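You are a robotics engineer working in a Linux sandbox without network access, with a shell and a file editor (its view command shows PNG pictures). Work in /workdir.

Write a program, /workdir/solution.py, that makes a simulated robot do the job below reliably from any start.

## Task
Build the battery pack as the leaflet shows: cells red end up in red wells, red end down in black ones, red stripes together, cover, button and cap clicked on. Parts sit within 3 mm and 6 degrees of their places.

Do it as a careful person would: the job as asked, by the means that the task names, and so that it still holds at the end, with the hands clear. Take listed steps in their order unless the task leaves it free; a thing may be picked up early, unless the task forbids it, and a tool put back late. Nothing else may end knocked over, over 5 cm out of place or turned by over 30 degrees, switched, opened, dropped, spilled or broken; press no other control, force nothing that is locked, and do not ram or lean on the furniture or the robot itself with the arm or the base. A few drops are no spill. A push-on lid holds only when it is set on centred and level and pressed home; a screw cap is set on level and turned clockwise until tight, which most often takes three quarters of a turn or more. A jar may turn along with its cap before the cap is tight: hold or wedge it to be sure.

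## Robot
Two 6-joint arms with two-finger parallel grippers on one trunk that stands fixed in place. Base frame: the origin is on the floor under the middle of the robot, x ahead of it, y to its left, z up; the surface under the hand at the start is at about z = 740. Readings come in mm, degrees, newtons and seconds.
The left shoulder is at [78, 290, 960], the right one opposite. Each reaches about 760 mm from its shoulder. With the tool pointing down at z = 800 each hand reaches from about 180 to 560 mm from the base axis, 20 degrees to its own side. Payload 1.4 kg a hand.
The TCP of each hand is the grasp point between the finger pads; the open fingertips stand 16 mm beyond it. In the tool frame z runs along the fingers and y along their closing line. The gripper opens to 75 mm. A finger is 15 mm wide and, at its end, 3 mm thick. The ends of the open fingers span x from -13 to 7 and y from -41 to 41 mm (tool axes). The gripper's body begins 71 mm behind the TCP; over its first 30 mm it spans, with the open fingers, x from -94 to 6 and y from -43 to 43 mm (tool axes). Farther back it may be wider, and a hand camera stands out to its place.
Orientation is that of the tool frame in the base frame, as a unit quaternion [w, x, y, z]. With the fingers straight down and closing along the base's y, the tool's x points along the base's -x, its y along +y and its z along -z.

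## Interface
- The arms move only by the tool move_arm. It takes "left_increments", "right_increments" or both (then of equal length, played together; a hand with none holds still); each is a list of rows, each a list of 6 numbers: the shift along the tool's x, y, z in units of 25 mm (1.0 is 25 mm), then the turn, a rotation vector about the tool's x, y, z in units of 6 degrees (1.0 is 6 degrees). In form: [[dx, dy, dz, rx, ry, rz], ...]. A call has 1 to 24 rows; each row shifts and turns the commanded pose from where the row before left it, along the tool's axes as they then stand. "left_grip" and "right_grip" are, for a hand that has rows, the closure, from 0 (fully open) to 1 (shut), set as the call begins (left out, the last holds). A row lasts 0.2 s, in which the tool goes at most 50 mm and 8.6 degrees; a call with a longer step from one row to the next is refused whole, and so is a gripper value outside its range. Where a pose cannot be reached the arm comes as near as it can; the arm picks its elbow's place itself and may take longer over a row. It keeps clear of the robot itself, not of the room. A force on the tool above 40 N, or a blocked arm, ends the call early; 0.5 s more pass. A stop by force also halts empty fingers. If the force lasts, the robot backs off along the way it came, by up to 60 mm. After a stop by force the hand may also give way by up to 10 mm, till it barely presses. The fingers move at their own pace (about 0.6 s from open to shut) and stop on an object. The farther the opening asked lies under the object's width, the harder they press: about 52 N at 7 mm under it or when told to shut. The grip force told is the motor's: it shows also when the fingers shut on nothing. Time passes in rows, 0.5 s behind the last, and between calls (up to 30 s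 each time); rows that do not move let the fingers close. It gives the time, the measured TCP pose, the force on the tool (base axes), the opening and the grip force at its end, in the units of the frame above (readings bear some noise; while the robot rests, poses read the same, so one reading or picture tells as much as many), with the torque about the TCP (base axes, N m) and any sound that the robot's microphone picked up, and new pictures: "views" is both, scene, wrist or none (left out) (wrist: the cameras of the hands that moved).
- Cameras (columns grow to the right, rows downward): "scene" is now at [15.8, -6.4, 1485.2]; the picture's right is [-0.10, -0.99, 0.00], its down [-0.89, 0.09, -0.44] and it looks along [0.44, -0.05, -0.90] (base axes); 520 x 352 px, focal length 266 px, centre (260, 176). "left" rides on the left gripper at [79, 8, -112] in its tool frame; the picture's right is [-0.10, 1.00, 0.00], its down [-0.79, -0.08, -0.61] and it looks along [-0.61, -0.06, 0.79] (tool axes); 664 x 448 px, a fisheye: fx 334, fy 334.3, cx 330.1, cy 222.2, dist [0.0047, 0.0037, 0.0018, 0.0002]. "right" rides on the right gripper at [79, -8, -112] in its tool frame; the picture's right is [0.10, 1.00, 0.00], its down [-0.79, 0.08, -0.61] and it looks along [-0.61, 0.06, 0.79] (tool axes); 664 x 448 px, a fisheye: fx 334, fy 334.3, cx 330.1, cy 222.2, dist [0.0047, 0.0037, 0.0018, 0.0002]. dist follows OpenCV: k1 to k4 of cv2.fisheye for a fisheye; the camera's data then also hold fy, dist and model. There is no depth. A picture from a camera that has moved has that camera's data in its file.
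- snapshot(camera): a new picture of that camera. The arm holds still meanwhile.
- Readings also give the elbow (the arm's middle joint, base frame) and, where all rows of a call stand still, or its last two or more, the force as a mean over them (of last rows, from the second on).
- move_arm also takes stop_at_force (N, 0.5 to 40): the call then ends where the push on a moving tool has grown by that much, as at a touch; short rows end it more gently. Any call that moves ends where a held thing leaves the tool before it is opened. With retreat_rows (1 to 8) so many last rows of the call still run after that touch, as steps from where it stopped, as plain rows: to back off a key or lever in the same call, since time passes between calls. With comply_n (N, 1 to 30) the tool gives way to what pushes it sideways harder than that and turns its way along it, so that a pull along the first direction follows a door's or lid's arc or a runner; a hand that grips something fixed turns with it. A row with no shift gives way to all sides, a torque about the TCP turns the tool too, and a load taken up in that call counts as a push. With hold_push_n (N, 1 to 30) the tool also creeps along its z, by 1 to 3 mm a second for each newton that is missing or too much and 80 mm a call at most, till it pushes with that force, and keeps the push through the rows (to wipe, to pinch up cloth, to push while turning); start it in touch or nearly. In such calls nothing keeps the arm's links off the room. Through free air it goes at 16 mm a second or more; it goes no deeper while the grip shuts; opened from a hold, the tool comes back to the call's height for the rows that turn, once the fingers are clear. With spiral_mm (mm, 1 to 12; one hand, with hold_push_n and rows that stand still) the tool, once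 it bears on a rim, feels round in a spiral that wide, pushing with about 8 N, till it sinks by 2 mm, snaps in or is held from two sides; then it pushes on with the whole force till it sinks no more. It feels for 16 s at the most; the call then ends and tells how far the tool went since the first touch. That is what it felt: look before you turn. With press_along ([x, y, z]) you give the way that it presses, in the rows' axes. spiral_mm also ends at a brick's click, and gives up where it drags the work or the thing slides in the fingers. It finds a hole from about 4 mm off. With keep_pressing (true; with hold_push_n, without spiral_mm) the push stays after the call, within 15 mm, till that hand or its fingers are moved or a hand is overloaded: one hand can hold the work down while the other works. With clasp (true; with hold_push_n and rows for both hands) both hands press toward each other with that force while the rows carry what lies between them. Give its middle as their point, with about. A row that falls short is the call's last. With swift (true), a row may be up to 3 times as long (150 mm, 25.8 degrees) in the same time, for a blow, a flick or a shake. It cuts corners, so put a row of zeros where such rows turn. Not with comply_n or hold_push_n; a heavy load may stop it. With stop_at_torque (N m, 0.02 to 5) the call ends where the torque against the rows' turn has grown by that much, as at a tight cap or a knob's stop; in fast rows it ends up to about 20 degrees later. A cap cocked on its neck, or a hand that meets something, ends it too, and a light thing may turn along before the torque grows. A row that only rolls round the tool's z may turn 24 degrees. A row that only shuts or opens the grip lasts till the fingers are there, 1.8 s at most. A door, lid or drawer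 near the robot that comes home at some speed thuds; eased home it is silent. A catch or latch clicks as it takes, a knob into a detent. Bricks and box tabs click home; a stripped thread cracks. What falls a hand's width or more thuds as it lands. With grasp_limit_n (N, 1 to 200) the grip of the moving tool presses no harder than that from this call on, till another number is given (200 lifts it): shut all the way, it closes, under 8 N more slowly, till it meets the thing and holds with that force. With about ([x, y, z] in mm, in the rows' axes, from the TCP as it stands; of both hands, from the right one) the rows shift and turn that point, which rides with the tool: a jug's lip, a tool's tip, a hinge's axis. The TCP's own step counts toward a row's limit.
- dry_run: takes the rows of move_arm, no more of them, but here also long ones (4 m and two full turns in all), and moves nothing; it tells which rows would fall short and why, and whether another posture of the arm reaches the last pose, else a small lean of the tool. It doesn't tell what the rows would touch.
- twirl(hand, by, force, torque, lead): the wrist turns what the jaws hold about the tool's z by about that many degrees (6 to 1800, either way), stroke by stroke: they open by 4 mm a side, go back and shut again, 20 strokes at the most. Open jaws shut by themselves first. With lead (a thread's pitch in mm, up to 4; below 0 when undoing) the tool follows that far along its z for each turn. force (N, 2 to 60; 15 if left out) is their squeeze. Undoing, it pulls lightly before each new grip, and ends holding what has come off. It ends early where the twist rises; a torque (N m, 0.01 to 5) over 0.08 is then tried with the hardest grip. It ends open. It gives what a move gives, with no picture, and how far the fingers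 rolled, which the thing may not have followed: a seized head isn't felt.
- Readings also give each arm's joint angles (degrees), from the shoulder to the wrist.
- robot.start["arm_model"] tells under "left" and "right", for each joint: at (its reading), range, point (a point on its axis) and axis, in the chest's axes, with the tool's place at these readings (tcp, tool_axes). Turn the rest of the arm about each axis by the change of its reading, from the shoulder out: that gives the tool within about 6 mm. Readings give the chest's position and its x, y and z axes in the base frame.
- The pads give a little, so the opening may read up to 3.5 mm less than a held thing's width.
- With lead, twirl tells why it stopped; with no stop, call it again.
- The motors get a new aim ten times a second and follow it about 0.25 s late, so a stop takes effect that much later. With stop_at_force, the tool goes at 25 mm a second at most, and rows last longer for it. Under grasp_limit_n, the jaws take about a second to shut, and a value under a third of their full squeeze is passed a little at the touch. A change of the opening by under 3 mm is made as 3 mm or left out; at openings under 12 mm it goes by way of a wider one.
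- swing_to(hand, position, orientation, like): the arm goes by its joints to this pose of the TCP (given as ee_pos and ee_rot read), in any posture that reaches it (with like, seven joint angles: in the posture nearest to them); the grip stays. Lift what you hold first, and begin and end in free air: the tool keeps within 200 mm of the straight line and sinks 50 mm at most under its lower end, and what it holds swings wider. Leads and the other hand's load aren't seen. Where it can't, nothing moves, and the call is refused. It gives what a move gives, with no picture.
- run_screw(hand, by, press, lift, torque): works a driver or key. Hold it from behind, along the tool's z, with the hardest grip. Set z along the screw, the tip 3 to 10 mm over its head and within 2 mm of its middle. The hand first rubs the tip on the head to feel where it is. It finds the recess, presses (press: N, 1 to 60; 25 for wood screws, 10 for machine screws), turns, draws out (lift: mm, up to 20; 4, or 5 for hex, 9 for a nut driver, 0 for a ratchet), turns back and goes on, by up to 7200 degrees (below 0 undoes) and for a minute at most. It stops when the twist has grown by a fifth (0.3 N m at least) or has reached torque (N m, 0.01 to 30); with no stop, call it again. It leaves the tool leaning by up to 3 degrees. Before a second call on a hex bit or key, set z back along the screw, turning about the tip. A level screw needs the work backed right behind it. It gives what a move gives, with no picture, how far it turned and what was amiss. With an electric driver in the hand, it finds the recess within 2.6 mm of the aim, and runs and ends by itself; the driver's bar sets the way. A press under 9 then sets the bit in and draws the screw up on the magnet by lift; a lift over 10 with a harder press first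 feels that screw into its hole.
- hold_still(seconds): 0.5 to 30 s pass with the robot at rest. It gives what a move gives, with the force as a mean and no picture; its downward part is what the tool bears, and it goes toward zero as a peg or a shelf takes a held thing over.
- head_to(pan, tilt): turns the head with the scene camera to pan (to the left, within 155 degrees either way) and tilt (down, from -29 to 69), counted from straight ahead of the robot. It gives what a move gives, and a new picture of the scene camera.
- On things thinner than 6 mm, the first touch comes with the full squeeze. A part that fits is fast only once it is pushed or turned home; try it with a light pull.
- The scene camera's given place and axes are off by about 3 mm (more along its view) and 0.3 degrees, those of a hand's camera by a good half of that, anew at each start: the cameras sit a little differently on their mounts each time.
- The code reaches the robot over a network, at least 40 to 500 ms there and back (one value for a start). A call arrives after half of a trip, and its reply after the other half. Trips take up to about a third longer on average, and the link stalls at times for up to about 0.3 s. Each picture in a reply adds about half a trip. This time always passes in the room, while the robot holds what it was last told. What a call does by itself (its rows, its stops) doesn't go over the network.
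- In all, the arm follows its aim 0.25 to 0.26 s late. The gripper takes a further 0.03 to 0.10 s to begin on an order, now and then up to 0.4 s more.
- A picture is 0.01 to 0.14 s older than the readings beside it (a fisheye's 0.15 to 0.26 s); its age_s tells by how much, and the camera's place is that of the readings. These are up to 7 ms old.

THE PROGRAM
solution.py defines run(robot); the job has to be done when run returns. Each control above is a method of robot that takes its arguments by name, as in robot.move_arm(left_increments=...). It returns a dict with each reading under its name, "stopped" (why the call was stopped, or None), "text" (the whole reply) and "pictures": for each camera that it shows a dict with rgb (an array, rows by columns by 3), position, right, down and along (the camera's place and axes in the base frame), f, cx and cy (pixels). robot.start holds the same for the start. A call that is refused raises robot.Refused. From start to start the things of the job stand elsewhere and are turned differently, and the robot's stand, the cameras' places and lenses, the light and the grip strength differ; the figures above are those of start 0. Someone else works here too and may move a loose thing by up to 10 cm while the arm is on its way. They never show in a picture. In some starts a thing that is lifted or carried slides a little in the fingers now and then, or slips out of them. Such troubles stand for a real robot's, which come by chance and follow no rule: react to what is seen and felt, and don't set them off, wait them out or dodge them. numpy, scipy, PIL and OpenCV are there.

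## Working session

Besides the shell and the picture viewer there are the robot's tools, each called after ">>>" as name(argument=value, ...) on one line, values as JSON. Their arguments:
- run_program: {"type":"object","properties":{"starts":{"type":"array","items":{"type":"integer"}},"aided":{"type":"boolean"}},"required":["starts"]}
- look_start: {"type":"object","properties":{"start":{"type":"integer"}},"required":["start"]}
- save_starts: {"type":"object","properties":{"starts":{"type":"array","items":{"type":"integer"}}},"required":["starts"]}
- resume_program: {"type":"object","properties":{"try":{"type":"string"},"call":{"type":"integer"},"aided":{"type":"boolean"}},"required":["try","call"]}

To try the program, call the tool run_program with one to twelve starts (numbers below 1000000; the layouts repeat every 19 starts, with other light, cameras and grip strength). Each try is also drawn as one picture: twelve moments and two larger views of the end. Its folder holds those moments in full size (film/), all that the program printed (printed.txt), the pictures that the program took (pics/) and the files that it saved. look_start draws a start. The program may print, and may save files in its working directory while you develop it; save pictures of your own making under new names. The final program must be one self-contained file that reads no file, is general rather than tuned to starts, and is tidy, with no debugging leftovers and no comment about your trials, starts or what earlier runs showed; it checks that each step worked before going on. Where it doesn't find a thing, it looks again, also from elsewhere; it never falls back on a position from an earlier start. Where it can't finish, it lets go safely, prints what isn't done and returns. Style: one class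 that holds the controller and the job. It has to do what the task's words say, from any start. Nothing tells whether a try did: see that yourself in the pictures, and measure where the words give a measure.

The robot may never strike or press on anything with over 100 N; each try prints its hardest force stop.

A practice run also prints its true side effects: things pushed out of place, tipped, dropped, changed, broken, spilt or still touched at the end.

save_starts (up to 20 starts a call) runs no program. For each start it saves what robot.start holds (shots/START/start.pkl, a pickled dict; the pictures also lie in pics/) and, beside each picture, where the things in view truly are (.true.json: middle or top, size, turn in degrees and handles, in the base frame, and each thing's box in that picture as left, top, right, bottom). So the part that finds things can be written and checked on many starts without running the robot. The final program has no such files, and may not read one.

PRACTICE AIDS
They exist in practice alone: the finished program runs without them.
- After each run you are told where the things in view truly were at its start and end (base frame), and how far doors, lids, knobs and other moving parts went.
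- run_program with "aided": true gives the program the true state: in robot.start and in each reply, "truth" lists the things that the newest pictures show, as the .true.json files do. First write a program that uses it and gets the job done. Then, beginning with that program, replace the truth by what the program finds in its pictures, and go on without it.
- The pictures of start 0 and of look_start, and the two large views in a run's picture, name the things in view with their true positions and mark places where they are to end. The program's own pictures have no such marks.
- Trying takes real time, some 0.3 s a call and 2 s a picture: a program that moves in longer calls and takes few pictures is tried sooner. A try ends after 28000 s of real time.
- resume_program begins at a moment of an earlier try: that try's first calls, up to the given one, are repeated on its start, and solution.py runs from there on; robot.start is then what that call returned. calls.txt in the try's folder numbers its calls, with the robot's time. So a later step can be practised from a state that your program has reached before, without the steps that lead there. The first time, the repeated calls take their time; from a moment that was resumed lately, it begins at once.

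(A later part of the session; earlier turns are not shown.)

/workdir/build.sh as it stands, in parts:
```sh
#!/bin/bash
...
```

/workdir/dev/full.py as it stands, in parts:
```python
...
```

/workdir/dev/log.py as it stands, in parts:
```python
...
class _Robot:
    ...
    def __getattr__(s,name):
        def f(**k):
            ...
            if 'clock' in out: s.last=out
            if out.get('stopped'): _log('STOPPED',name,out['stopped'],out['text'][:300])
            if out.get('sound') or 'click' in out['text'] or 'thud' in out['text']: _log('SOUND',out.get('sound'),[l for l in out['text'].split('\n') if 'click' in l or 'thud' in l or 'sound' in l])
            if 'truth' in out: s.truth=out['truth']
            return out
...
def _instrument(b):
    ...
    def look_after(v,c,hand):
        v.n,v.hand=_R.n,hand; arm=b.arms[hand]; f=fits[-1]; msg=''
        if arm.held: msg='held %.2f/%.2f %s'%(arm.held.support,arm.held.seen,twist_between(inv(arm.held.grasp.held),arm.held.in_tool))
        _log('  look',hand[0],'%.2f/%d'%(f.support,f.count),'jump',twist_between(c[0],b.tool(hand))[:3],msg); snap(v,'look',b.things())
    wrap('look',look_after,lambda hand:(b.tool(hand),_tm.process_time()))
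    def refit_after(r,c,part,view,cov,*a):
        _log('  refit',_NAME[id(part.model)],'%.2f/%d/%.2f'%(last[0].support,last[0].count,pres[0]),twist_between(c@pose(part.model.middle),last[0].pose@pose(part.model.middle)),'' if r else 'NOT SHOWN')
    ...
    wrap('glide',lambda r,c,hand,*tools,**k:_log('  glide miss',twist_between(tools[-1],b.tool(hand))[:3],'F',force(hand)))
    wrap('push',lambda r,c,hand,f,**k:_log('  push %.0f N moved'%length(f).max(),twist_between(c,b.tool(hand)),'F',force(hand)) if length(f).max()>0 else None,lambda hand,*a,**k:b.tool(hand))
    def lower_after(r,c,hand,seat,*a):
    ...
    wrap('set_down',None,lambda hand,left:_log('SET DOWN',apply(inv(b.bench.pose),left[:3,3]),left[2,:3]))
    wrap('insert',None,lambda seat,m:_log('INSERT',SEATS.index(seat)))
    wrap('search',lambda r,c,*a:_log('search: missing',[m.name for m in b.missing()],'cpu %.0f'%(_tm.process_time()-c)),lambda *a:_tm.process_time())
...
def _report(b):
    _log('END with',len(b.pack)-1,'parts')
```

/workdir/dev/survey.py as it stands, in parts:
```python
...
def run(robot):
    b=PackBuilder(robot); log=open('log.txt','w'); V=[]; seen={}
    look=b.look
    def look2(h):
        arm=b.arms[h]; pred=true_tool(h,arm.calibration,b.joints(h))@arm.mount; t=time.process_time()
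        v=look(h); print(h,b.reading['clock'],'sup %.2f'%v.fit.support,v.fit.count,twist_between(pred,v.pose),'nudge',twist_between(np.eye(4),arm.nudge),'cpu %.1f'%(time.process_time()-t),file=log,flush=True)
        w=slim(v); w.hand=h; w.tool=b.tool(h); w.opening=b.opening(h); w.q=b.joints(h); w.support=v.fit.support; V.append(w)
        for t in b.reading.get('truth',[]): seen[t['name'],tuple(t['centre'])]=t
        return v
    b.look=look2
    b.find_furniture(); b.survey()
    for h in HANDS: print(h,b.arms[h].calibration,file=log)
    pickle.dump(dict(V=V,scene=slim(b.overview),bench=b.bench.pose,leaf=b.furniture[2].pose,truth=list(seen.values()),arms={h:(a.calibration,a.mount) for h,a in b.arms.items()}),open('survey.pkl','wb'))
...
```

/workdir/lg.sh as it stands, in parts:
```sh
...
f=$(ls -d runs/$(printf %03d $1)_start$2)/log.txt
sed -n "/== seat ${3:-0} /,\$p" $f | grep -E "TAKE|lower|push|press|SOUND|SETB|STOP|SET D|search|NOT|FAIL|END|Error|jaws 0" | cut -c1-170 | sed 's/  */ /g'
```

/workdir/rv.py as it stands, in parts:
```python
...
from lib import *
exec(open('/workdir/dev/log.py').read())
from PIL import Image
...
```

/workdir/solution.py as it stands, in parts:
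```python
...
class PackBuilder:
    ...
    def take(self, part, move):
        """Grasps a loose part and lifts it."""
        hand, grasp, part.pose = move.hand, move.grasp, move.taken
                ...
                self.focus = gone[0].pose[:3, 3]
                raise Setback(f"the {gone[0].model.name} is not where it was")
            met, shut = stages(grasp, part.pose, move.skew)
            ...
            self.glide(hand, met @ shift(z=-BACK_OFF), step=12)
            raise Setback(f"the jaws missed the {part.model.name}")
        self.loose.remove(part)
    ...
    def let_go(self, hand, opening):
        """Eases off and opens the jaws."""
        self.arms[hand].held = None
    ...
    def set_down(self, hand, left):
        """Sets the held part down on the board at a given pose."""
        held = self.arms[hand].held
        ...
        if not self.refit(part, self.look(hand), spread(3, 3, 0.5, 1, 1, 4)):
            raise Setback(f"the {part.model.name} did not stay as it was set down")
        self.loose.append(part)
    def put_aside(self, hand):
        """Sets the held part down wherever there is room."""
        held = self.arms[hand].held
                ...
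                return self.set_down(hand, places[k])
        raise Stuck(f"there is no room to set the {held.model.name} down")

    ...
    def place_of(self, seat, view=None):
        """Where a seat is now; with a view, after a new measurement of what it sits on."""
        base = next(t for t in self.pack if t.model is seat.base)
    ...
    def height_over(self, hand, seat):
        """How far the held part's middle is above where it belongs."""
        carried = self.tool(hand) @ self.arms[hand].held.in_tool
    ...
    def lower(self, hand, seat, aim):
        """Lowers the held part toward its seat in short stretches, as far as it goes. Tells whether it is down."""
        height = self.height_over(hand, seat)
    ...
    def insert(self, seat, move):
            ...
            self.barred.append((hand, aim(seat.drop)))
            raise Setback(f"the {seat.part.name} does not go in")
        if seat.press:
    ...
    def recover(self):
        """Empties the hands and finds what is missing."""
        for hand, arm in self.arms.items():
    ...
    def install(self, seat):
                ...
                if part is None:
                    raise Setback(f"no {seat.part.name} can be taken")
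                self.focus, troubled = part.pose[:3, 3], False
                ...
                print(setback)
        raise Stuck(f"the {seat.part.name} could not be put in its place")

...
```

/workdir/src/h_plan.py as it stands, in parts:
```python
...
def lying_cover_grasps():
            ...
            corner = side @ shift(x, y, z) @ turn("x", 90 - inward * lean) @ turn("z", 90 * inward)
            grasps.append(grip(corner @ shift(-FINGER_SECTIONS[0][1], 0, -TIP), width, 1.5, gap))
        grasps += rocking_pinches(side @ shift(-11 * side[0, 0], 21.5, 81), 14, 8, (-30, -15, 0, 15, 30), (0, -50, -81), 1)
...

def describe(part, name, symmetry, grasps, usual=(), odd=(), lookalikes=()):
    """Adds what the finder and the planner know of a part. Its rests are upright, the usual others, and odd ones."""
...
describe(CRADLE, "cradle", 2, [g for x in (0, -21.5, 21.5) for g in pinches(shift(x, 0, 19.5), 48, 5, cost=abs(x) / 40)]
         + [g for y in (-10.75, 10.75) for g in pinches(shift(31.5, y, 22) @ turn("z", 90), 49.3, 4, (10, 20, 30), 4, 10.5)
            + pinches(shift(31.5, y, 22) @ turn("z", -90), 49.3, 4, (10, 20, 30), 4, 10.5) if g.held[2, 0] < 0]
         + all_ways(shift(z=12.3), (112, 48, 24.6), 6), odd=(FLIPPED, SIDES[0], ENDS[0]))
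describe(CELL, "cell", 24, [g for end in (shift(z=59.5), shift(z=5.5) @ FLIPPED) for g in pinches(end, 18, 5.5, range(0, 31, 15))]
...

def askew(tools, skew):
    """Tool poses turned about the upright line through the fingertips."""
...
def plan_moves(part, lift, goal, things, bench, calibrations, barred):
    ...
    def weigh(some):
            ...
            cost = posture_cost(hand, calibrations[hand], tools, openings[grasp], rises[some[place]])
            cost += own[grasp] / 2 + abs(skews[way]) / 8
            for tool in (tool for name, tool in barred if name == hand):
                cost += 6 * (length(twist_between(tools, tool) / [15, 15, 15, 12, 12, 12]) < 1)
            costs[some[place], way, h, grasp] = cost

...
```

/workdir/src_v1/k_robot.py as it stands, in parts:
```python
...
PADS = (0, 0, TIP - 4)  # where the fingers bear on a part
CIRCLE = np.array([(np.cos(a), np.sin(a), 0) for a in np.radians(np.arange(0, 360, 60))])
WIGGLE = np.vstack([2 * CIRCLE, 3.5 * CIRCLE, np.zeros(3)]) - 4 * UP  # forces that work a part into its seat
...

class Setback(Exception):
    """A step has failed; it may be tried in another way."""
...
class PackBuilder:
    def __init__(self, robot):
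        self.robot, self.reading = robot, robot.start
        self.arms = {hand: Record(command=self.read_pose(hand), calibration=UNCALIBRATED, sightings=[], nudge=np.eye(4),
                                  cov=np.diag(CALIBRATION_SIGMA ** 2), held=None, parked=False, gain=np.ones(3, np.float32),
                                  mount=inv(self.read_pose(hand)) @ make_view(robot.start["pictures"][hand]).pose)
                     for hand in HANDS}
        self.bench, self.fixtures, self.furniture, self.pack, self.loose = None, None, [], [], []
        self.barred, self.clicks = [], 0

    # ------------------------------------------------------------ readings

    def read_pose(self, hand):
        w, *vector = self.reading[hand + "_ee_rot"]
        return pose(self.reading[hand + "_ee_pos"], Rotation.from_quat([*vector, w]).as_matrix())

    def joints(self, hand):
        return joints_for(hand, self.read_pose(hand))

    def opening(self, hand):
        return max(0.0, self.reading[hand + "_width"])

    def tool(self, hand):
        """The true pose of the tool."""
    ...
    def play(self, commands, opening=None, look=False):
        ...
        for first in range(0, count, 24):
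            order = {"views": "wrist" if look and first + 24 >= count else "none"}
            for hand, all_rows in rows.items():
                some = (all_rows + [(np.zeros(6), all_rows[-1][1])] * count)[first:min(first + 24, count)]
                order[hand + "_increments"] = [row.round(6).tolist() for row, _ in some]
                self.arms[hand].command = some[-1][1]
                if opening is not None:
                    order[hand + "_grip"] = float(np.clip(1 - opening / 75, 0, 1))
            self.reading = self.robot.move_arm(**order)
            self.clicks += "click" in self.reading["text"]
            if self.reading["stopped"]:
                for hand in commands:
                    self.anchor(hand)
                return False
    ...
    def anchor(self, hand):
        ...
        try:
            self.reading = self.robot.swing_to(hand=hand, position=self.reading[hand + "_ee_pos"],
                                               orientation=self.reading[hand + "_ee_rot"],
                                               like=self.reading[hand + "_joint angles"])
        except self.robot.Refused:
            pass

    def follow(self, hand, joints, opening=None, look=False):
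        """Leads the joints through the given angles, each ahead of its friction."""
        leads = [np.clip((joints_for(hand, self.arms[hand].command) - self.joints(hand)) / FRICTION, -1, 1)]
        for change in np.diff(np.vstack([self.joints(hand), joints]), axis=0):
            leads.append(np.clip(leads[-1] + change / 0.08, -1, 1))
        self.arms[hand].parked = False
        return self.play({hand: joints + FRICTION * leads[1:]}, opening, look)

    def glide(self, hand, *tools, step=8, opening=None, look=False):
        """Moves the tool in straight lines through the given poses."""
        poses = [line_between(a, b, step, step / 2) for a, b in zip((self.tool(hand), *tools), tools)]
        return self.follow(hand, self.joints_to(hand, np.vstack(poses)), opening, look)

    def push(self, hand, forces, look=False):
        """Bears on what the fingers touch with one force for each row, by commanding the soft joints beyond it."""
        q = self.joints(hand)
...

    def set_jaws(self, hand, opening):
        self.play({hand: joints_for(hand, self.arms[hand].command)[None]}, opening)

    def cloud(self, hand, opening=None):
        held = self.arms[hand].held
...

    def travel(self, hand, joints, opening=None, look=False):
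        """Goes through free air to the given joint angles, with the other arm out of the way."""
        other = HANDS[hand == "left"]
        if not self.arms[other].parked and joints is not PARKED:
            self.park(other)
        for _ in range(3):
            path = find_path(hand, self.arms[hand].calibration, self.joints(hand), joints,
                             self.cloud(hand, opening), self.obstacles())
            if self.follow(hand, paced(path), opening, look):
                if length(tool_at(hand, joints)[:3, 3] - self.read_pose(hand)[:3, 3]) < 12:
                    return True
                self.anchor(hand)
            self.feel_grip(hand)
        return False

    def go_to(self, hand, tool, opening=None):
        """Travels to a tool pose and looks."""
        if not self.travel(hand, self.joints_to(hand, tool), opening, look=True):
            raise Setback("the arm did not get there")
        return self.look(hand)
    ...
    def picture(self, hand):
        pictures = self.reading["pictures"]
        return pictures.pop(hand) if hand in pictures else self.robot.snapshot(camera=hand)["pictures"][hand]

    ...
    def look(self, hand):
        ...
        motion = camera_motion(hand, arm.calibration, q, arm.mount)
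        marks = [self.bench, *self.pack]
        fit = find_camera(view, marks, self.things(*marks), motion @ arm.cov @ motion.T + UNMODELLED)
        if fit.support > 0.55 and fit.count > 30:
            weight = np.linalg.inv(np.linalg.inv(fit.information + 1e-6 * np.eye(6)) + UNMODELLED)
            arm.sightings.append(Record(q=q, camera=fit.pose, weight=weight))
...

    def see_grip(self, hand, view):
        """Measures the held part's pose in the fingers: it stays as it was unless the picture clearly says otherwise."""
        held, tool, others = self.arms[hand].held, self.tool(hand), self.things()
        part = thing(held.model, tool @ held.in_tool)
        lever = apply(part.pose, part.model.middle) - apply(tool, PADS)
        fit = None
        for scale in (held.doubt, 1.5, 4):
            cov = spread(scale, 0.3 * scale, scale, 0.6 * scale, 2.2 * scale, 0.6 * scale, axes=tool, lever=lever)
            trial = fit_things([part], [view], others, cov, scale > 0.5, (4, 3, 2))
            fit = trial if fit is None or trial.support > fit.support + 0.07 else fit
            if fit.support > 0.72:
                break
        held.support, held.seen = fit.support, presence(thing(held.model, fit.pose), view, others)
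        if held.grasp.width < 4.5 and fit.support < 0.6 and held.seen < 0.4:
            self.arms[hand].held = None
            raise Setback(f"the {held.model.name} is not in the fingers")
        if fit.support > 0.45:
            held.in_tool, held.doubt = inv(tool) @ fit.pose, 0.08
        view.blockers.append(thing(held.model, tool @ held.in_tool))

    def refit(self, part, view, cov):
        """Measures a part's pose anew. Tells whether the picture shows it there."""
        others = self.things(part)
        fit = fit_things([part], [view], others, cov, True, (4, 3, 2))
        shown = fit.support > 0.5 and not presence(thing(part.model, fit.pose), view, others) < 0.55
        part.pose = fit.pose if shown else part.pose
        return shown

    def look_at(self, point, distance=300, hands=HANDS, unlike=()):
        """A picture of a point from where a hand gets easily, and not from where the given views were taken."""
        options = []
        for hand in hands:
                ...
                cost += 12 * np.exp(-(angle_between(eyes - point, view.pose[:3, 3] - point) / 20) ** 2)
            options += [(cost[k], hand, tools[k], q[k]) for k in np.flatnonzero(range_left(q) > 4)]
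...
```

```bash
cd /workdir && python - <<'E'
def sub(f,a,b,n=1):
    s=open(f).read(); assert s.count(a)>=1,(f,a); assert n==0 or s.count(a)==n,(f,a,s.count(a)); open(f,'w').write(s.replace(a,b))
sub('src/h_plan.py','''         + [g for y in (-10.75, 10.75) for g in pinches(shift(31.5, y, 22) @ turn("z", 90), 49.3, 4, (10, 20, 30), 4, 10.5)
            + pinches(shift(31.5, y, 22) @ turn("z", -90), 49.3, 4, (10, 20, 30), 4, 10.5) if g.held[2, 0] < 0]
         + all_ways(''','''         + well_pinches() + all_ways(''')
sub('src/h_plan.py','''def describe(part''','''def well_pinches():
    """Grasps of the cradle with one finger outside an end and one in a middle well, as deep as it fits."""
    return [grip(shift(31.3, y, 24.6 - depth) @ turn("z", side) @ shift(-ahead) @ turn("y", -lean) @ POINTING_DOWN @ FRONT_CORNER,
                 49.7, cost, 11)
            for y in (-PITCH / 2, PITCH / 2) for side in (-90, 90)
            for lean, depth, ahead, cost in ((-6, 3, 8.1, 10), (0, 4.2, 7.9, 8), (10, 6, 6.6, 5), (20, 6.6, 5, 4), (30, 6.6, 3.4, 5))]


def describe(part''')
sub('src/h_plan.py','''corner @ shift(-FINGER_SECTIONS[0][1], 0, -TIP)''','''corner @ FRONT_CORNER''')
sub('src/h_plan.py','''LEANS = ''','''FRONT_CORNER = shift(-FINGER_SECTIONS[0][1], 0, -TIP)  # the tool, seen from the fingertips' corner on the camera's side
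LEANS = ''')
E
python - <<'E'
exec(open('/workdir/lib.py').read())
for g in well_pinches()[:5]: print(g.held[2,0].round(2), apply(g.held,[(6.2,0,15.1),(-5.9,0,15.1),(6.2,0,10),(-10.4,0,10)]).round(1).tolist())
E
./par.sh pt.py 1 9 11 14
```

```text
0.1 [[31.3, -2.6, 21.6], [31.3, -14.7, 20.3], [31.3, -3.2, 26.7], [31.3, -19.7, 24.9]]
-0.0 [[31.3, -2.8, 20.4], [31.3, -15.0, 20.4], [31.3, -2.8, 25.5], [31.3, -19.4, 25.5]]
-0.17 [[31.3, -4.2, 18.6], [31.3, -16.1, 20.7], [31.3, -3.3, 23.6], [31.3, -19.6, 26.5]]
-0.34 [[31.3, -5.8, 18.0], [31.3, -17.1, 22.1], [31.3, -4.0, 22.8], [31.3, -19.6, 28.5]]
-0.5 [[31.3, -7.4, 18.0], [31.3, -17.8, 24.1], [31.3, -4.8, 22.4], [31.3, -19.2, 30.7]]
1 5s max 1.8 cra:l6w50(14) l15 l15 l0 l0 l0 l15 l15 l15 l15 l15 con:r0w5 nar:r15 wid:r15 wid:r15(7) cir:l15 cov:r25>65w34+r15(13) but:r15 cap:r15
9 3s max 1.4 cra:l20w50(7) r30 r30 l30 r30 l30 r30 l30 l30 l30 l30 con:r30 nar:r30s-32(14) wid:r15(9) wid:r30(9) cir:r30 cov:r35>55w34+r30(16) but:r30 cap:r30
11 5s max 1.8 cra:l20w50 r30 r15 l30 l30 r30 l30 l30 l30 l30 l15+l35>55(23) con:r15 nar:r15(7) wid:r30(9) wid:r22>15(7) cir:r15 cov:r21>65w34+r15(14) but:r15 cap:r15
14 4s max 1.6 cra:l20w50 l15 l15 l15 l15 l15 l15 l15 l15 l15 l15 con:l30w5 nar:l30(9) wid:l30(8) wid:r15+l15(17) cir:l15 cov:r68>50w2+l60>30(22) but:r15+l15(13) cap:l15
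```

```bash
cd /workdir && python - <<'E'
def sub(f,a,b,n=1):
    s=open(f).read(); assert s.count(a)>=1,(f,a); assert n==0 or s.count(a)==n,(f,a,s.count(a)); open(f,'w').write(s.replace(a,b))
def between(f,a,b,new):
    s=open(f).read(); i=s.index(a); j=s.index(b,i) if b else len(s); open(f,'w').write(s[:i]+new+s[j:])
K='src/k_robot.py'
between(K,'CIRCLE = ','class Setback','''SPIRAL = np.vstack([apply(turn("z", 60 * np.arange(22)), (1, 0, 0)) * np.linspace(0.6, 2.8, 22)[:, None], np.zeros((2, 3))])
OFFSETS = apply(turn("z", [0, 0, 0, 120, 240, 60, 180, 300]), (1, 0, 0)) * np.c_[[0, 0, 1.3, 1.3, 1.3, 2.3, 2.3, 2.3]]


''')
between(K,'    def __init__(self, robot):','    def read_pose','''    def __init__(self, robot):
        self.robot, self.reading = robot, robot.start
        self.arms = {hand: Record(command=self.read_pose(hand), droop=np.zeros(6), friction=FRICTION, parked=False, held=None,
                                  calibration=UNCALIBRATED, cov=np.diag(CALIBRATION_SIGMA ** 2), sightings=[], nudge=np.eye(4),
                                  mount=inv(self.read_pose(hand)) @ make_view(robot.start["pictures"][hand]).pose,
                                  gain=np.ones(3, np.float32))
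                     for hand in HANDS}
        self.bench, self.fixtures, self.furniture, self.pack, self.loose = None, None, [], [], []
        self.attempt, self.barred = None, []  # the hand and tool pose that are being tried, and those that have failed
        self.focus = None  # where a missing part is sought first
        self.clicked = False

    # ------------------------------------------------------------ readings

    def order(self, control, **arguments):
        """Calls one of the robot's controls, keeps its readings and listens for a click."""
        reply = getattr(self.robot, control)(**arguments)
        self.clicked |= any(sound in str(reply.get("heard")) for sound in ("snap", "click"))
        self.reading = reply if "clock" in reply else self.reading
        return reply

''')
sub(K,'''            self.reading = self.robot.move_arm(**order)
            self.clicks += "click" in self.reading["text"]
            if self.reading["stopped"]:
                for hand in commands:
''','''            if self.order("move_arm", **arguments)["stopped"]:
                for hand in commands:
                    self.focus = self.tool(hand)[:3, 3]
''')
sub(K,'''            order = {"views"''','''            arguments = {"views"''')
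sub(K,'''                order[hand + "_increments"]''','''                arguments[hand + "_increments"]''')
sub(K,'''                    order[hand + "_grip"]''','''                    arguments[hand + "_grip"]''')
sub(K,'''            self.reading = self.robot.swing_to(hand=hand, position=self.reading[hand + "_ee_pos"],
                                               orientation=self.reading[hand + "_ee_rot"],
                                               like=self.reading[hand + "_joint angles"])
''','''            self.order("swing_to", hand=hand, position=self.reading[hand + "_ee_pos"],
                       orientation=self.reading[hand + "_ee_rot"], like=self.reading[hand + "_joint angles"])
''')
between(K,'    def follow(','    def glide','''    def follow(self, hand, joints, opening=None, look=False):
        """Leads the joints through the given angles, each ahead of its droop and friction, and learns both."""
        arm = self.arms[hand]
        leads = [np.clip((joints_for(hand, arm.command) - arm.droop - self.joints(hand)) / arm.friction, -1, 1)]
        for change in np.diff(np.vstack([self.joints(hand), joints]), axis=0):
            leads.append(np.clip(leads[-1] + change / 0.08, -1, 1))
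        arm.parked = False
        done = self.play({hand: joints + arm.droop + arm.friction * leads[1:]}, opening, look)
        miss, error = self.read_pose(hand)[:3, 3] - tool_at(hand, joints[-1])[:3, 3], joints[-1] - self.joints(hand)
        if done and length(miss) < 7 and miss[2] < 2.5:
            arm.droop = np.clip(arm.droop + 0.12 * error, -0.8, 0.8)
            arm.friction = np.clip(arm.friction + 0.05 * error * leads[-1], 0.4 * FRICTION, 2 * FRICTION)
        return done

''')
between(K,'    def push(','    def set_jaws','''    def push(self, hand, forces, tool=None):
        """Bears on what the fingers touch with one force for each row, by commanding the soft joints beyond it."""
        q = self.joints(hand) if tool is None else self.joints_to(hand, tool)
        frames = joint_frames(hand, q)
        beyond = np.degrees(torques(hand, frames, apply(frames[-1], PADS), forces) / STIFFNESS)
        self.play({hand: q + self.arms[hand].droop + beyond})

''')
between(K,'    def cloud(','    def go_to','''    def travel(self, hand, joints, opening=None, look=False):
        """Goes through free air to the given joint angles, with the other arm out of the way. An empty hand keeps high."""
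        arm, other = self.arms[hand], HANDS[hand == "left"]
        if not self.arms[other].parked and joints is not PARKED:
            self.park(other)
        width = max(self.opening(hand), opening or 0)
        cloud = np.vstack([hand_cloud(width), *([part_cloud(arm.held.model, arm.held.in_tool)] if arm.held else [])])
        lowest = self.bench.pose[2, 3] + (0 if arm.held else 95)
        for _ in range(3):
            path = find_path(hand, arm.calibration, self.joints(hand), joints, cloud, width, self.obstacles(), lowest)
            if self.follow(hand, paced(path), opening, look):
                if length(tool_at(hand, joints)[:3, 3] - self.read_pose(hand)[:3, 3]) < 12:
                    return True
                self.anchor(hand)
            if arm.held:
                self.look(hand)
        return False

''')
sub(K,'''self.robot.snapshot(camera=hand)["pictures"][hand]''','''self.order("snapshot", camera=hand)["pictures"][hand]''')
sub(K,'''        marks = [self.bench, *self.pack]
        fit = find_camera(view, marks, self.things(*marks), motion @ arm.cov @ motion.T + UNMODELLED)
''','''        marks, strain = [self.bench, *self.pack], length(arm.command[:3, 3] - self.read_pose(hand)[:3, 3])
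        unmodelled = UNMODELLED * max(1, strain / 6) ** 2
        fit = find_camera(view, marks, self.things(*marks), motion @ arm.cov @ motion.T + unmodelled)
''')
sub(K,'''np.eye(6)) + UNMODELLED)''','''np.eye(6)) + unmodelled)''')
between(K,'    def see_grip(','    def look_at','''    def see_grip(self, hand, view):
        """Measures the held part's pose in the fingers: near to how it was gripped, unless the picture clearly says otherwise."""
        held, tool, others = self.arms[hand].held, self.tool(hand), self.things()
        lever = apply(tool @ held.in_tool, held.model.middle) - apply(tool, PADS)
        fit, slid = None, False
        for start, scale in ((held.gripped, 0.6), (held.in_tool, 1.5), (held.in_tool, 4)):
            cov = spread(scale, 0.3 * scale, 0.8 * scale, 0.6 * scale, 2.2 * scale, 0.6 * scale, axes=tool, lever=lever)
            trial = fit_things([thing(held.model, tool @ start)], [view], others, cov, True, (4, 3, 2))
            if fit is None or trial.support > fit.support + 0.07:
                fit, slid = trial, fit is not None
            if fit.support > 0.72:
                break
        if held.grasp.width < 4.5 and fit.support < 0.6 and presence(thing(held.model, fit.pose), view, others) < 0.4:
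            self.arms[hand].held = None
            raise Setback(f"the {held.model.name} is not in the fingers")
        if fit.support > 0.45:
            held.in_tool = moved(held.in_tool, twist_between(held.in_tool, inv(tool) @ fit.pose) * (1 if slid else 0.6))
            held.gripped = held.in_tool if slid else held.gripped
        view.blockers.append(thing(held.model, tool @ held.in_tool))

    def refit(self, part, views, cov):
        """Measures a part's pose anew. Tells whether the pictures show it there."""
        others = self.things(part)
        fit = fit_things([part], views, others, cov, True, (4, 3, 2))
        shares = [share for share in (presence(thing(part.model, fit.pose), view, others) for view in views) if share >= 0]
        share = np.mean(shares or 0.6)
        shown = share > 0.55 and fit.support > (0.5 if share < 0.8 else 0.4)
        part.pose = fit.pose if shown else part.pose
        return shown

''')
sub(K,'''for k in np.flatnonzero(range_left(q) > 4)]''','''for k in np.flatnonzero((range_left(q) > 4) & (body_room(hand, q, 0) > 12))]''')
sub(K,'''            self.reading = self.robot.head_to(pan=pan, tilt=tilt)
            view = make_view(self.reading["pictures"]["scene"])
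''','''            view = make_view(self.order("head_to", pan=pan, tilt=tilt)["pictures"]["scene"])
''')
E
cat > src/l_job.py <<'E'
    # ------------------------------------------------------------ taking and setting down

    def take(self, part, move):
        """Grasps a loose part and lifts it."""
        hand, grasp, part.pose = move.hand, move.grasp, move.taken
        met, _ = stages(grasp, part.pose, move.skew)
        self.attempt, self.focus = (hand, met), part.pose[:3, 3]
        view = self.go_to(hand, met @ shift(z=-BACK_OFF), grasp.opening)
        for back, cov in ((20, spread(1.5, 1.5, 0.5, 0.7, 0.7, 2)), (0, spread(0.7, 0.7, 0.3, 0.3, 0.3, 1))):
            gone = [part] * (not self.refit(part, [view], cov)) + self.gone([view])
            if gone:
                self.loose = [t for t in self.loose if t not in gone]
                self.attempt, self.focus = self.attempt if part in gone else None, gone[0].pose[:3, 3]
                raise Setback(f"the {gone[0].model.name} is not where it was")
            met, shut = stages(grasp, part.pose, move.skew)
            self.glide(hand, met @ shift(z=-back), step=6 + back / 4, look=back > 0)
            view = self.look(hand) if back else None
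        miss = twist_between(np.eye(4), inv(met) @ self.tool(hand))
        if length(miss[:3]) < 5:
            self.set_jaws(hand, 0)
        if not -4.5 < self.opening(hand) - grasp.width < 2.5:
            self.set_jaws(hand, grasp.opening)
            self.glide(hand, met @ shift(z=-BACK_OFF), step=12)
            raise Setback(f"the jaws missed the {part.model.name}")
        miss = moved(np.eye(4), miss * (1, 0, 1, 0, 1, 0))
        in_tool = inv(grasp.held @ miss)
        self.loose.remove(part)
        self.arms[hand].held = Record(model=part.model, grasp=grasp, gripped=in_tool, in_tool=in_tool)
        self.glide(hand, shut @ miss, shift(z=move.lift) @ shut @ miss, look=True)
        self.look(hand)

    def let_go(self, hand, opening):
        """Eases off and opens the jaws."""
        self.arms[hand].held = None
        self.push(hand, np.zeros((1, 3)))
        self.set_jaws(hand, opening)

    def set_down(self, hand, left):
        """Sets the held part down on the board at a given pose."""
        held = self.arms[hand].held
        met, shut = stages(held.grasp, left)
        rest = shut @ inv(held.grasp.held)
        self.attempt, self.focus = (hand, met), left[:3, 3]
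        self.go_to(hand, shift(z=22) @ rest @ inv(held.in_tool))
        self.glide(hand, shift(z=-2.5) @ rest @ inv(held.in_tool), step=5)
        self.let_go(hand, held.grasp.opening)
        met = self.tool(hand) @ inv(shut) @ met
        self.glide(hand, met, met @ shift(z=-BACK_OFF), step=10, look=True)
        part = thing(held.model, left)
        self.loose.append(part)
        if not self.refit(part, [self.look(hand)], spread(3, 3, 0.5, 1, 1, 4)):
            self.loose.remove(part)
            raise Setback(f"the {part.model.name} did not stay as it was set down")

    def put_aside(self, hand):
        """Sets the held part down wherever there is room."""
        held = self.arms[hand].held
        spots = free_spots(self.bench.pose, self.obstacles(), np.hypot(*held.model.high[:2]))
        places, costs = resting_places(held.model, spots)
        tools = np.array([stages(held.grasp, place)[0] for place in places])
        costs = costs + barred_cost(hand, tools, self.barred)
        costs += posture_cost(hand, self.arms[hand].calibration, tools, held.grasp.opening, np.full(len(tools), LIFT))
        for k in np.argsort(costs)[:np.isfinite(costs).sum()]:
            if np.isfinite(crowding_cost(tools[k, None], held.grasp.opening, self.obstacles(), 1.5)):
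                return self.set_down(hand, places[k])
        raise Stuck(f"there is no room to set the {held.model.name} down")

    # ------------------------------------------------------------ putting parts into the pack

    def place_of(self, seat, view=None):
        """Where a seat is now; with a view, after a new measurement of what it sits on."""
        base = next(t for t in self.pack if t.model is seat.base)
        if view and self.refit(base, [view], spread(0.7, 0.7, 0.2, 0.1, 0.1, 0.5)):
            frame = base.pose @ inv(base.seat.place @ base.way_round)
            frame = shift(*frame[:2, 3], self.bench.pose[2, 3]) @ turn("z", heading(frame[:3, 0]))
            for t in self.pack:
                t.pose = frame @ t.seat.place @ t.way_round
        return self.pack[0].pose @ seat.place

    def height_over(self, hand, seat):
        """How far the held part's middle is above where it belongs."""
        carried = self.tool(hand) @ self.arms[hand].held.in_tool
        return (apply(carried, seat.part.middle) - apply(self.place_of(seat), seat.part.middle))[2]

    def lower(self, hand, seat, aim):
        """Lowers the held part toward its seat in short stretches, as far as it goes. Tells whether it is down."""
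        height = self.height_over(hand, seat)
        while True:
            goal = max(height - 16, seat.drop - 3)
            self.glide(hand, aim(height - 2), aim(goal), step=3, look=True)
            self.look(hand)
            height = self.height_over(hand, seat)
            if height > goal + 7 or goal <= seat.drop - 3:
                return height < seat.drop + min(0.55 * seat.rise, 3.5)

    def work_in(self, hand, seat, way_round):
        """Brings the held part down into its seat. Where it lands on the rim, it feels round, then aims anew."""
        held, offset = self.arms[hand].held, OFFSETS[0]

        def aim(height, aside=0.0):
            return pose(offset + height * UP + aside * self.pack[0].pose[:3, 0]) @ self.place_of(seat) @ way_round @ inv(held.in_tool)

        self.attempt = hand, aim(seat.drop)
        self.place_of(seat, self.go_to(hand, aim(seat.rise + HOVER, seat.aside)))
        for offset in OFFSETS:
            self.glide(hand, aim(seat.rise + 5, seat.aside), step=4, look=True)
            self.place_of(seat, self.look(hand))
            if self.lower(hand, seat, aim):
                return
            height = self.height_over(hand, seat)
            self.push(hand, SPIRAL - 3 * UP, aim(height))
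            if self.height_over(hand, seat) < min(height, seat.rise) - 1 and self.lower(hand, seat, aim):
                return
            self.glide(hand, aim(seat.rise + 10), step=8)
        raise Setback(f"the {seat.part.name} does not go in")

    def press_home(self, hand):
        """Bears down, harder each time, until the part clicks."""
        for most in (15, 24, 30):
            if not self.clicked:
                self.push(hand, -np.outer([*np.linspace(4, most, 5), most, most, most, most / 2, 2], UP))

    def press_on(self, part):
        """Presses a part home with shut fingertips."""
        yaw, lean = (a.ravel() for a in np.meshgrid(np.arange(0, 360, 30), (0, 15, 30, 45)))
        tools = part.pose @ pose(part.seat.press) @ turn("z", yaw) @ turn("y", -lean) @ POINTING_DOWN @ shift(3) @ FRONT_CORNER
        costs = np.array([posture_cost(hand, self.arms[hand].calibration, tools, 0, np.full(len(tools), LIFT))
                          + barred_cost(hand, tools, self.barred) + (lean / 20) ** 2 for hand in HANDS])
        h, k = np.unravel_index(costs.argmin(), costs.shape)
        hand, tool = self.attempt = HANDS[h], tools[k]
        self.go_to(hand, shift(z=LIFT) @ tool, 0)
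        self.glide(hand, shift(z=-1) @ tool, step=4)
        self.press_home(hand)
        self.glide(hand, shift(z=BACK_OFF) @ tool, step=10)

    def sits(self, part, view):
        """Whether a part is seen in its place. In doubt, a picture from elsewhere decides."""
        views, middle = [view], pose(part.model.middle)
        for slack, doubt in ((0.8, 1), (1, 2.5)):
            self.place_of(part.seat, view)
            shown = self.refit(part, views, spread(1, 1, 2, 1.5, 1.5, 1.5) * doubt ** 2)
            error = twist_between(self.place_of(part.seat) @ part.way_round @ middle, part.pose @ middle)
            if shown and max(length(error[:2]) / 2.5, abs(error[2]) / 2.5, length(error[3:5 + (part.model is not CELL)]) / 4.5) < slack:
                return True
            if slack < 1:
                view = self.look_at(apply(part.pose, part.model.middle), 220, unlike=views) or view
                views.append(view)
        if not shown:
            self.loose.remove(part)
        return False

    def insert(self, seat, move):
        """Works the held part into its seat, lets go, and checks that it sits or has clicked on."""
        hand, held = move.hand, self.arms[move.hand].held
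        way_round = inv(shift(z=seat.drop) @ self.place_of(seat)) @ move.left
        self.focus, self.clicked = move.left[:3, 3], False
        self.work_in(hand, seat, way_round)
        if seat.press and length(apply(inv(held.in_tool), PADS)[:2]) < 15:
            self.press_home(hand)
        self.let_go(hand, held.grasp.width + 8)
        self.glide(hand, self.tool(hand) @ shift(z=-BACK_OFF), step=10, look=True)
        part = thing(seat.part, self.place_of(seat) @ way_round, seat=seat, way_round=way_round)
        self.loose.append(part)
        view = self.look(hand)
        if not (seat.press and self.clicked or self.sits(part, view)):
            raise Setback(f"the {seat.part.name} does not sit in its place")
        if seat.press and not self.clicked:
            self.press_on(part)
        if seat.press and not self.clicked:
            raise Setback(f"the {seat.part.name} did not click")
        part.pose = self.place_of(seat) @ way_round
        self.loose.remove(part)
        self.pack.append(part)

    # ------------------------------------------------------------ the job

    def plan(self, seat):
        """The part that is easiest to bring to a seat, with its moves. One that lies loose on the pack comes first."""
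        goal = Record(pose=shift(z=seat.drop) @ self.place_of(seat), rise=seat.rise - seat.drop)
        parts = [t for t in self.loose if t.model is seat.part]
        on_pack = [t for t in parts if (abs(apply(inv(self.pack[0].pose) @ t.pose, t.model.middle)) < TRAY.high + (5, 5, 200)).all()]
        alike = [t for t in parts if t.pose[2, 2] * goal.pose[2, 2] > 0.5]
        calibrations = {hand: arm.calibration for hand, arm in self.arms.items()}
        for some in (on_pack, alike, parts):
            plans = [(part, plan_moves(part, max(LIFT, seat.rise + 8 if part in on_pack else 0), goal, self.obstacles(part),
                                       self.bench.pose, calibrations, self.barred)) for part in some]
            if any(moves for _, moves in plans):
                return min(((part, moves[0]) for part, moves in plans if moves), key=lambda plan: plan[1].cost)
        raise Setback(f"no {seat.part.name} can be taken")

    def recover(self):
        """Empties the hands and finds what is missing."""
        for hand, arm in self.arms.items():
            if arm.held:
                self.put_aside(hand)
        self.search_near(self.focus)
        if self.missing():
            self.search_everywhere()

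    def install(self, seat):
        """Brings a part to its seat, and tries in other ways after each setback."""
        troubled = False
        for _ in range(12):
            try:
                self.attempt = None
                if troubled:
                    self.recover()
                part, move = self.plan(seat)
                troubled = False
                self.take(part, move)
                if move.seats:
                    return self.insert(seat, move)
                self.set_down(move.hand, move.left)
            except Setback:
                troubled = True
                self.barred += [self.attempt] if self.attempt else []
        raise Stuck(f"the {seat.part.name} could not be put in its place")

    def withdraw(self):
        """Sets down whatever is held, and takes both arms aside."""
        for hand, arm in self.arms.items():
            for _ in range(3):
                try:
                    if arm.held:
                        self.put_aside(hand)
                except (Setback, Stuck):
                    self.barred += [self.attempt] if self.attempt else []
            if arm.held:
                self.let_go(hand, arm.held.grasp.opening)
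        for hand, arm in self.arms.items():
            if not arm.parked:
                self.park(hand)

    def build(self):
        try:
            self.find_furniture()
            self.search_everywhere()
            for seat in SEATS:
                self.install(seat)
        except Stuck as stuck:
            print(f"Stopped: {stuck}. Not in place:", ", ".join(seat.part.name for seat in SEATS[len(self.pack[1:]):]))
        finally:
            self.withdraw()


def run(robot):
    PackBuilder(robot).build()
E
python - <<'E'
def sub(f,a,b,n=1):
    s=open(f).read(); assert s.count(a)>=1,(f,a); assert n==0 or s.count(a)==n,(f,a,s.count(a)); open(f,'w').write(s.replace(a,b))
sub('src/h_plan.py','''            cost += own[grasp] / 2 + abs(skews[way]) / 8
            for tool in (tool for name, tool in barred if name == hand):
                cost += 6 * (length(twist_between(tools, tool) / [15, 15, 15, 12, 12, 12]) < 1)
''','''            cost += own[grasp] / 2 + abs(skews[way]) / 8 + barred_cost(hand, tools, barred)
''')
sub('src/h_plan.py','''def askew(''','''def barred_cost(hand, tools, barred):
    """Tool poses near those that have failed are shunned."""
    return sum(6.0 * (length(twist_between(tools, tool) / [15, 15, 15, 12, 12, 12]) < 1)
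               for name, tool in barred if name == hand and len(tools))


def askew(''')
sub('src/k_robot.py','''        self.bench, self.fixtures = thing(BENCH, fit.pose), thing(FIXTURES, fit.pose)
''','''        self.bench, self.fixtures, self.focus = thing(BENCH, fit.pose), thing(FIXTURES, fit.pose), fit.pose[:3, 3]
''')
L='dev/log.py'
sub(L,'''            if out.get('sound') or 'click' in out['text'] or 'thud' in out['text']: _log('SOUND',out.get('sound'),[l for l in out['text'].split('\\n') if 'click' in l or 'thud' in l or 'sound' in l])''','''            if out.get('heard'): _log('SOUND',out['heard'])''')
sub(L,'''out['stopped'],out['text'][:300])''','''out['stopped'],'|',repr(out['text'][:200]))''')
sub(L,'''        if arm.held: msg='held %.2f/%.2f %s'%(arm.held.support,arm.held.seen,twist_between(inv(arm.held.grasp.held),arm.held.in_tool))''',
'''        if arm.held: msg='held %.2f %s%s'%(last[0].support,twist_between(inv(arm.held.grasp.held),arm.held.in_tool),' SLID' if arm.held.gripped is arm.held.in_tool else '')''')
sub(L,'''    def refit_after(r,c,part,view,cov,*a):''','''    def refit_after(r,c,part,views,cov,*a):
        view=views[-1]''')
sub(L,'''wrap('push',lambda r,c,hand,f,**k:''','''wrap('push',lambda r,c,hand,f,*a,**k:''')
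sub(L,'''    wrap('insert',''','''    wrap('press_on',None,lambda part:_log('PRESS ON'))
    def sits_after(r,c,part,view):
        m=pose(part.model.middle); _log(' sits',r,twist_between(b.place_of(part.seat)@part.way_round@m,part.pose@m),'pack',np.array([presence(t,view,b.things(t)) for t in b.pack])*100//1)
    wrap('sits',sits_after)
    wrap('insert',''')
sub(L,'''    _log('END with',len(b.pack)-1,'parts')''','''    _log('END with',len(b.pack)-1,'parts, cpu %.0f'%_tm.process_time()); print('END with',len(b.pack)-1)''')
sub(L,'''    wrap('look',look_after,''','''    look=b.look
    def guarded(hand):
        pic=b.reading['pictures'].get(hand); T=b.tool(hand); held=b.arms[hand].held
        try: return look(hand)
        except Setback:
            if pic:
                v=make_view(pic,T@b.arms[hand].mount); v.n,v.hand,v.blockers,v.gain=_R.n,hand,hand_things(T,b.opening(hand))+[thing(held.model,T@held.in_tool)],b.arms[hand].gain; snap(v,'lost',b.things())
            raise
    b.look=guarded
    wrap('look',look_after,''')
E
sed -i 's/grep -E "TAKE|lower/grep -E "TAKE|sits|PRESS|SLID|lower/' lg.sh; ./build.sh dev/log.py dev/full.py; python -m pyflakes solution.py 2>/dev/null | head; ./par.sh pt.py 1 2; grep -n "heard" runs/015_start0/texts.txt | head -3
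```

```text
1955 solution.py
1 5s max 1.7 cra:l6w50(14) l15 l15 l0 l0 l0 l15 l15 l15 l15 l15 con:r0w5 nar:r15 wid:r15 wid:r15(7) cir:l15 cov:r25>65w34+r15(13) but:r15 cap:r15
2 6s max 1.6 cra:l15 l30 l30 l15 l15 l15 l15 l15 l15 l15 l15 con:l30w5+l15(17) nar:r15+l15(17) wid:r30+l15(18) wid:r0+l30(17) cir:l15 cov:r73>50w2+l60>30(22) but:r35 cap:r45(7)
93:heard: snap
```

```bash
cd /workdir && sed -i 's/if length(miss\[:3\]) < 5:/if length(miss[:3]) < 6:/' src/l_job.py && ./build.sh dev/log.py dev/full.py
```

```text
1955 solution.py
```

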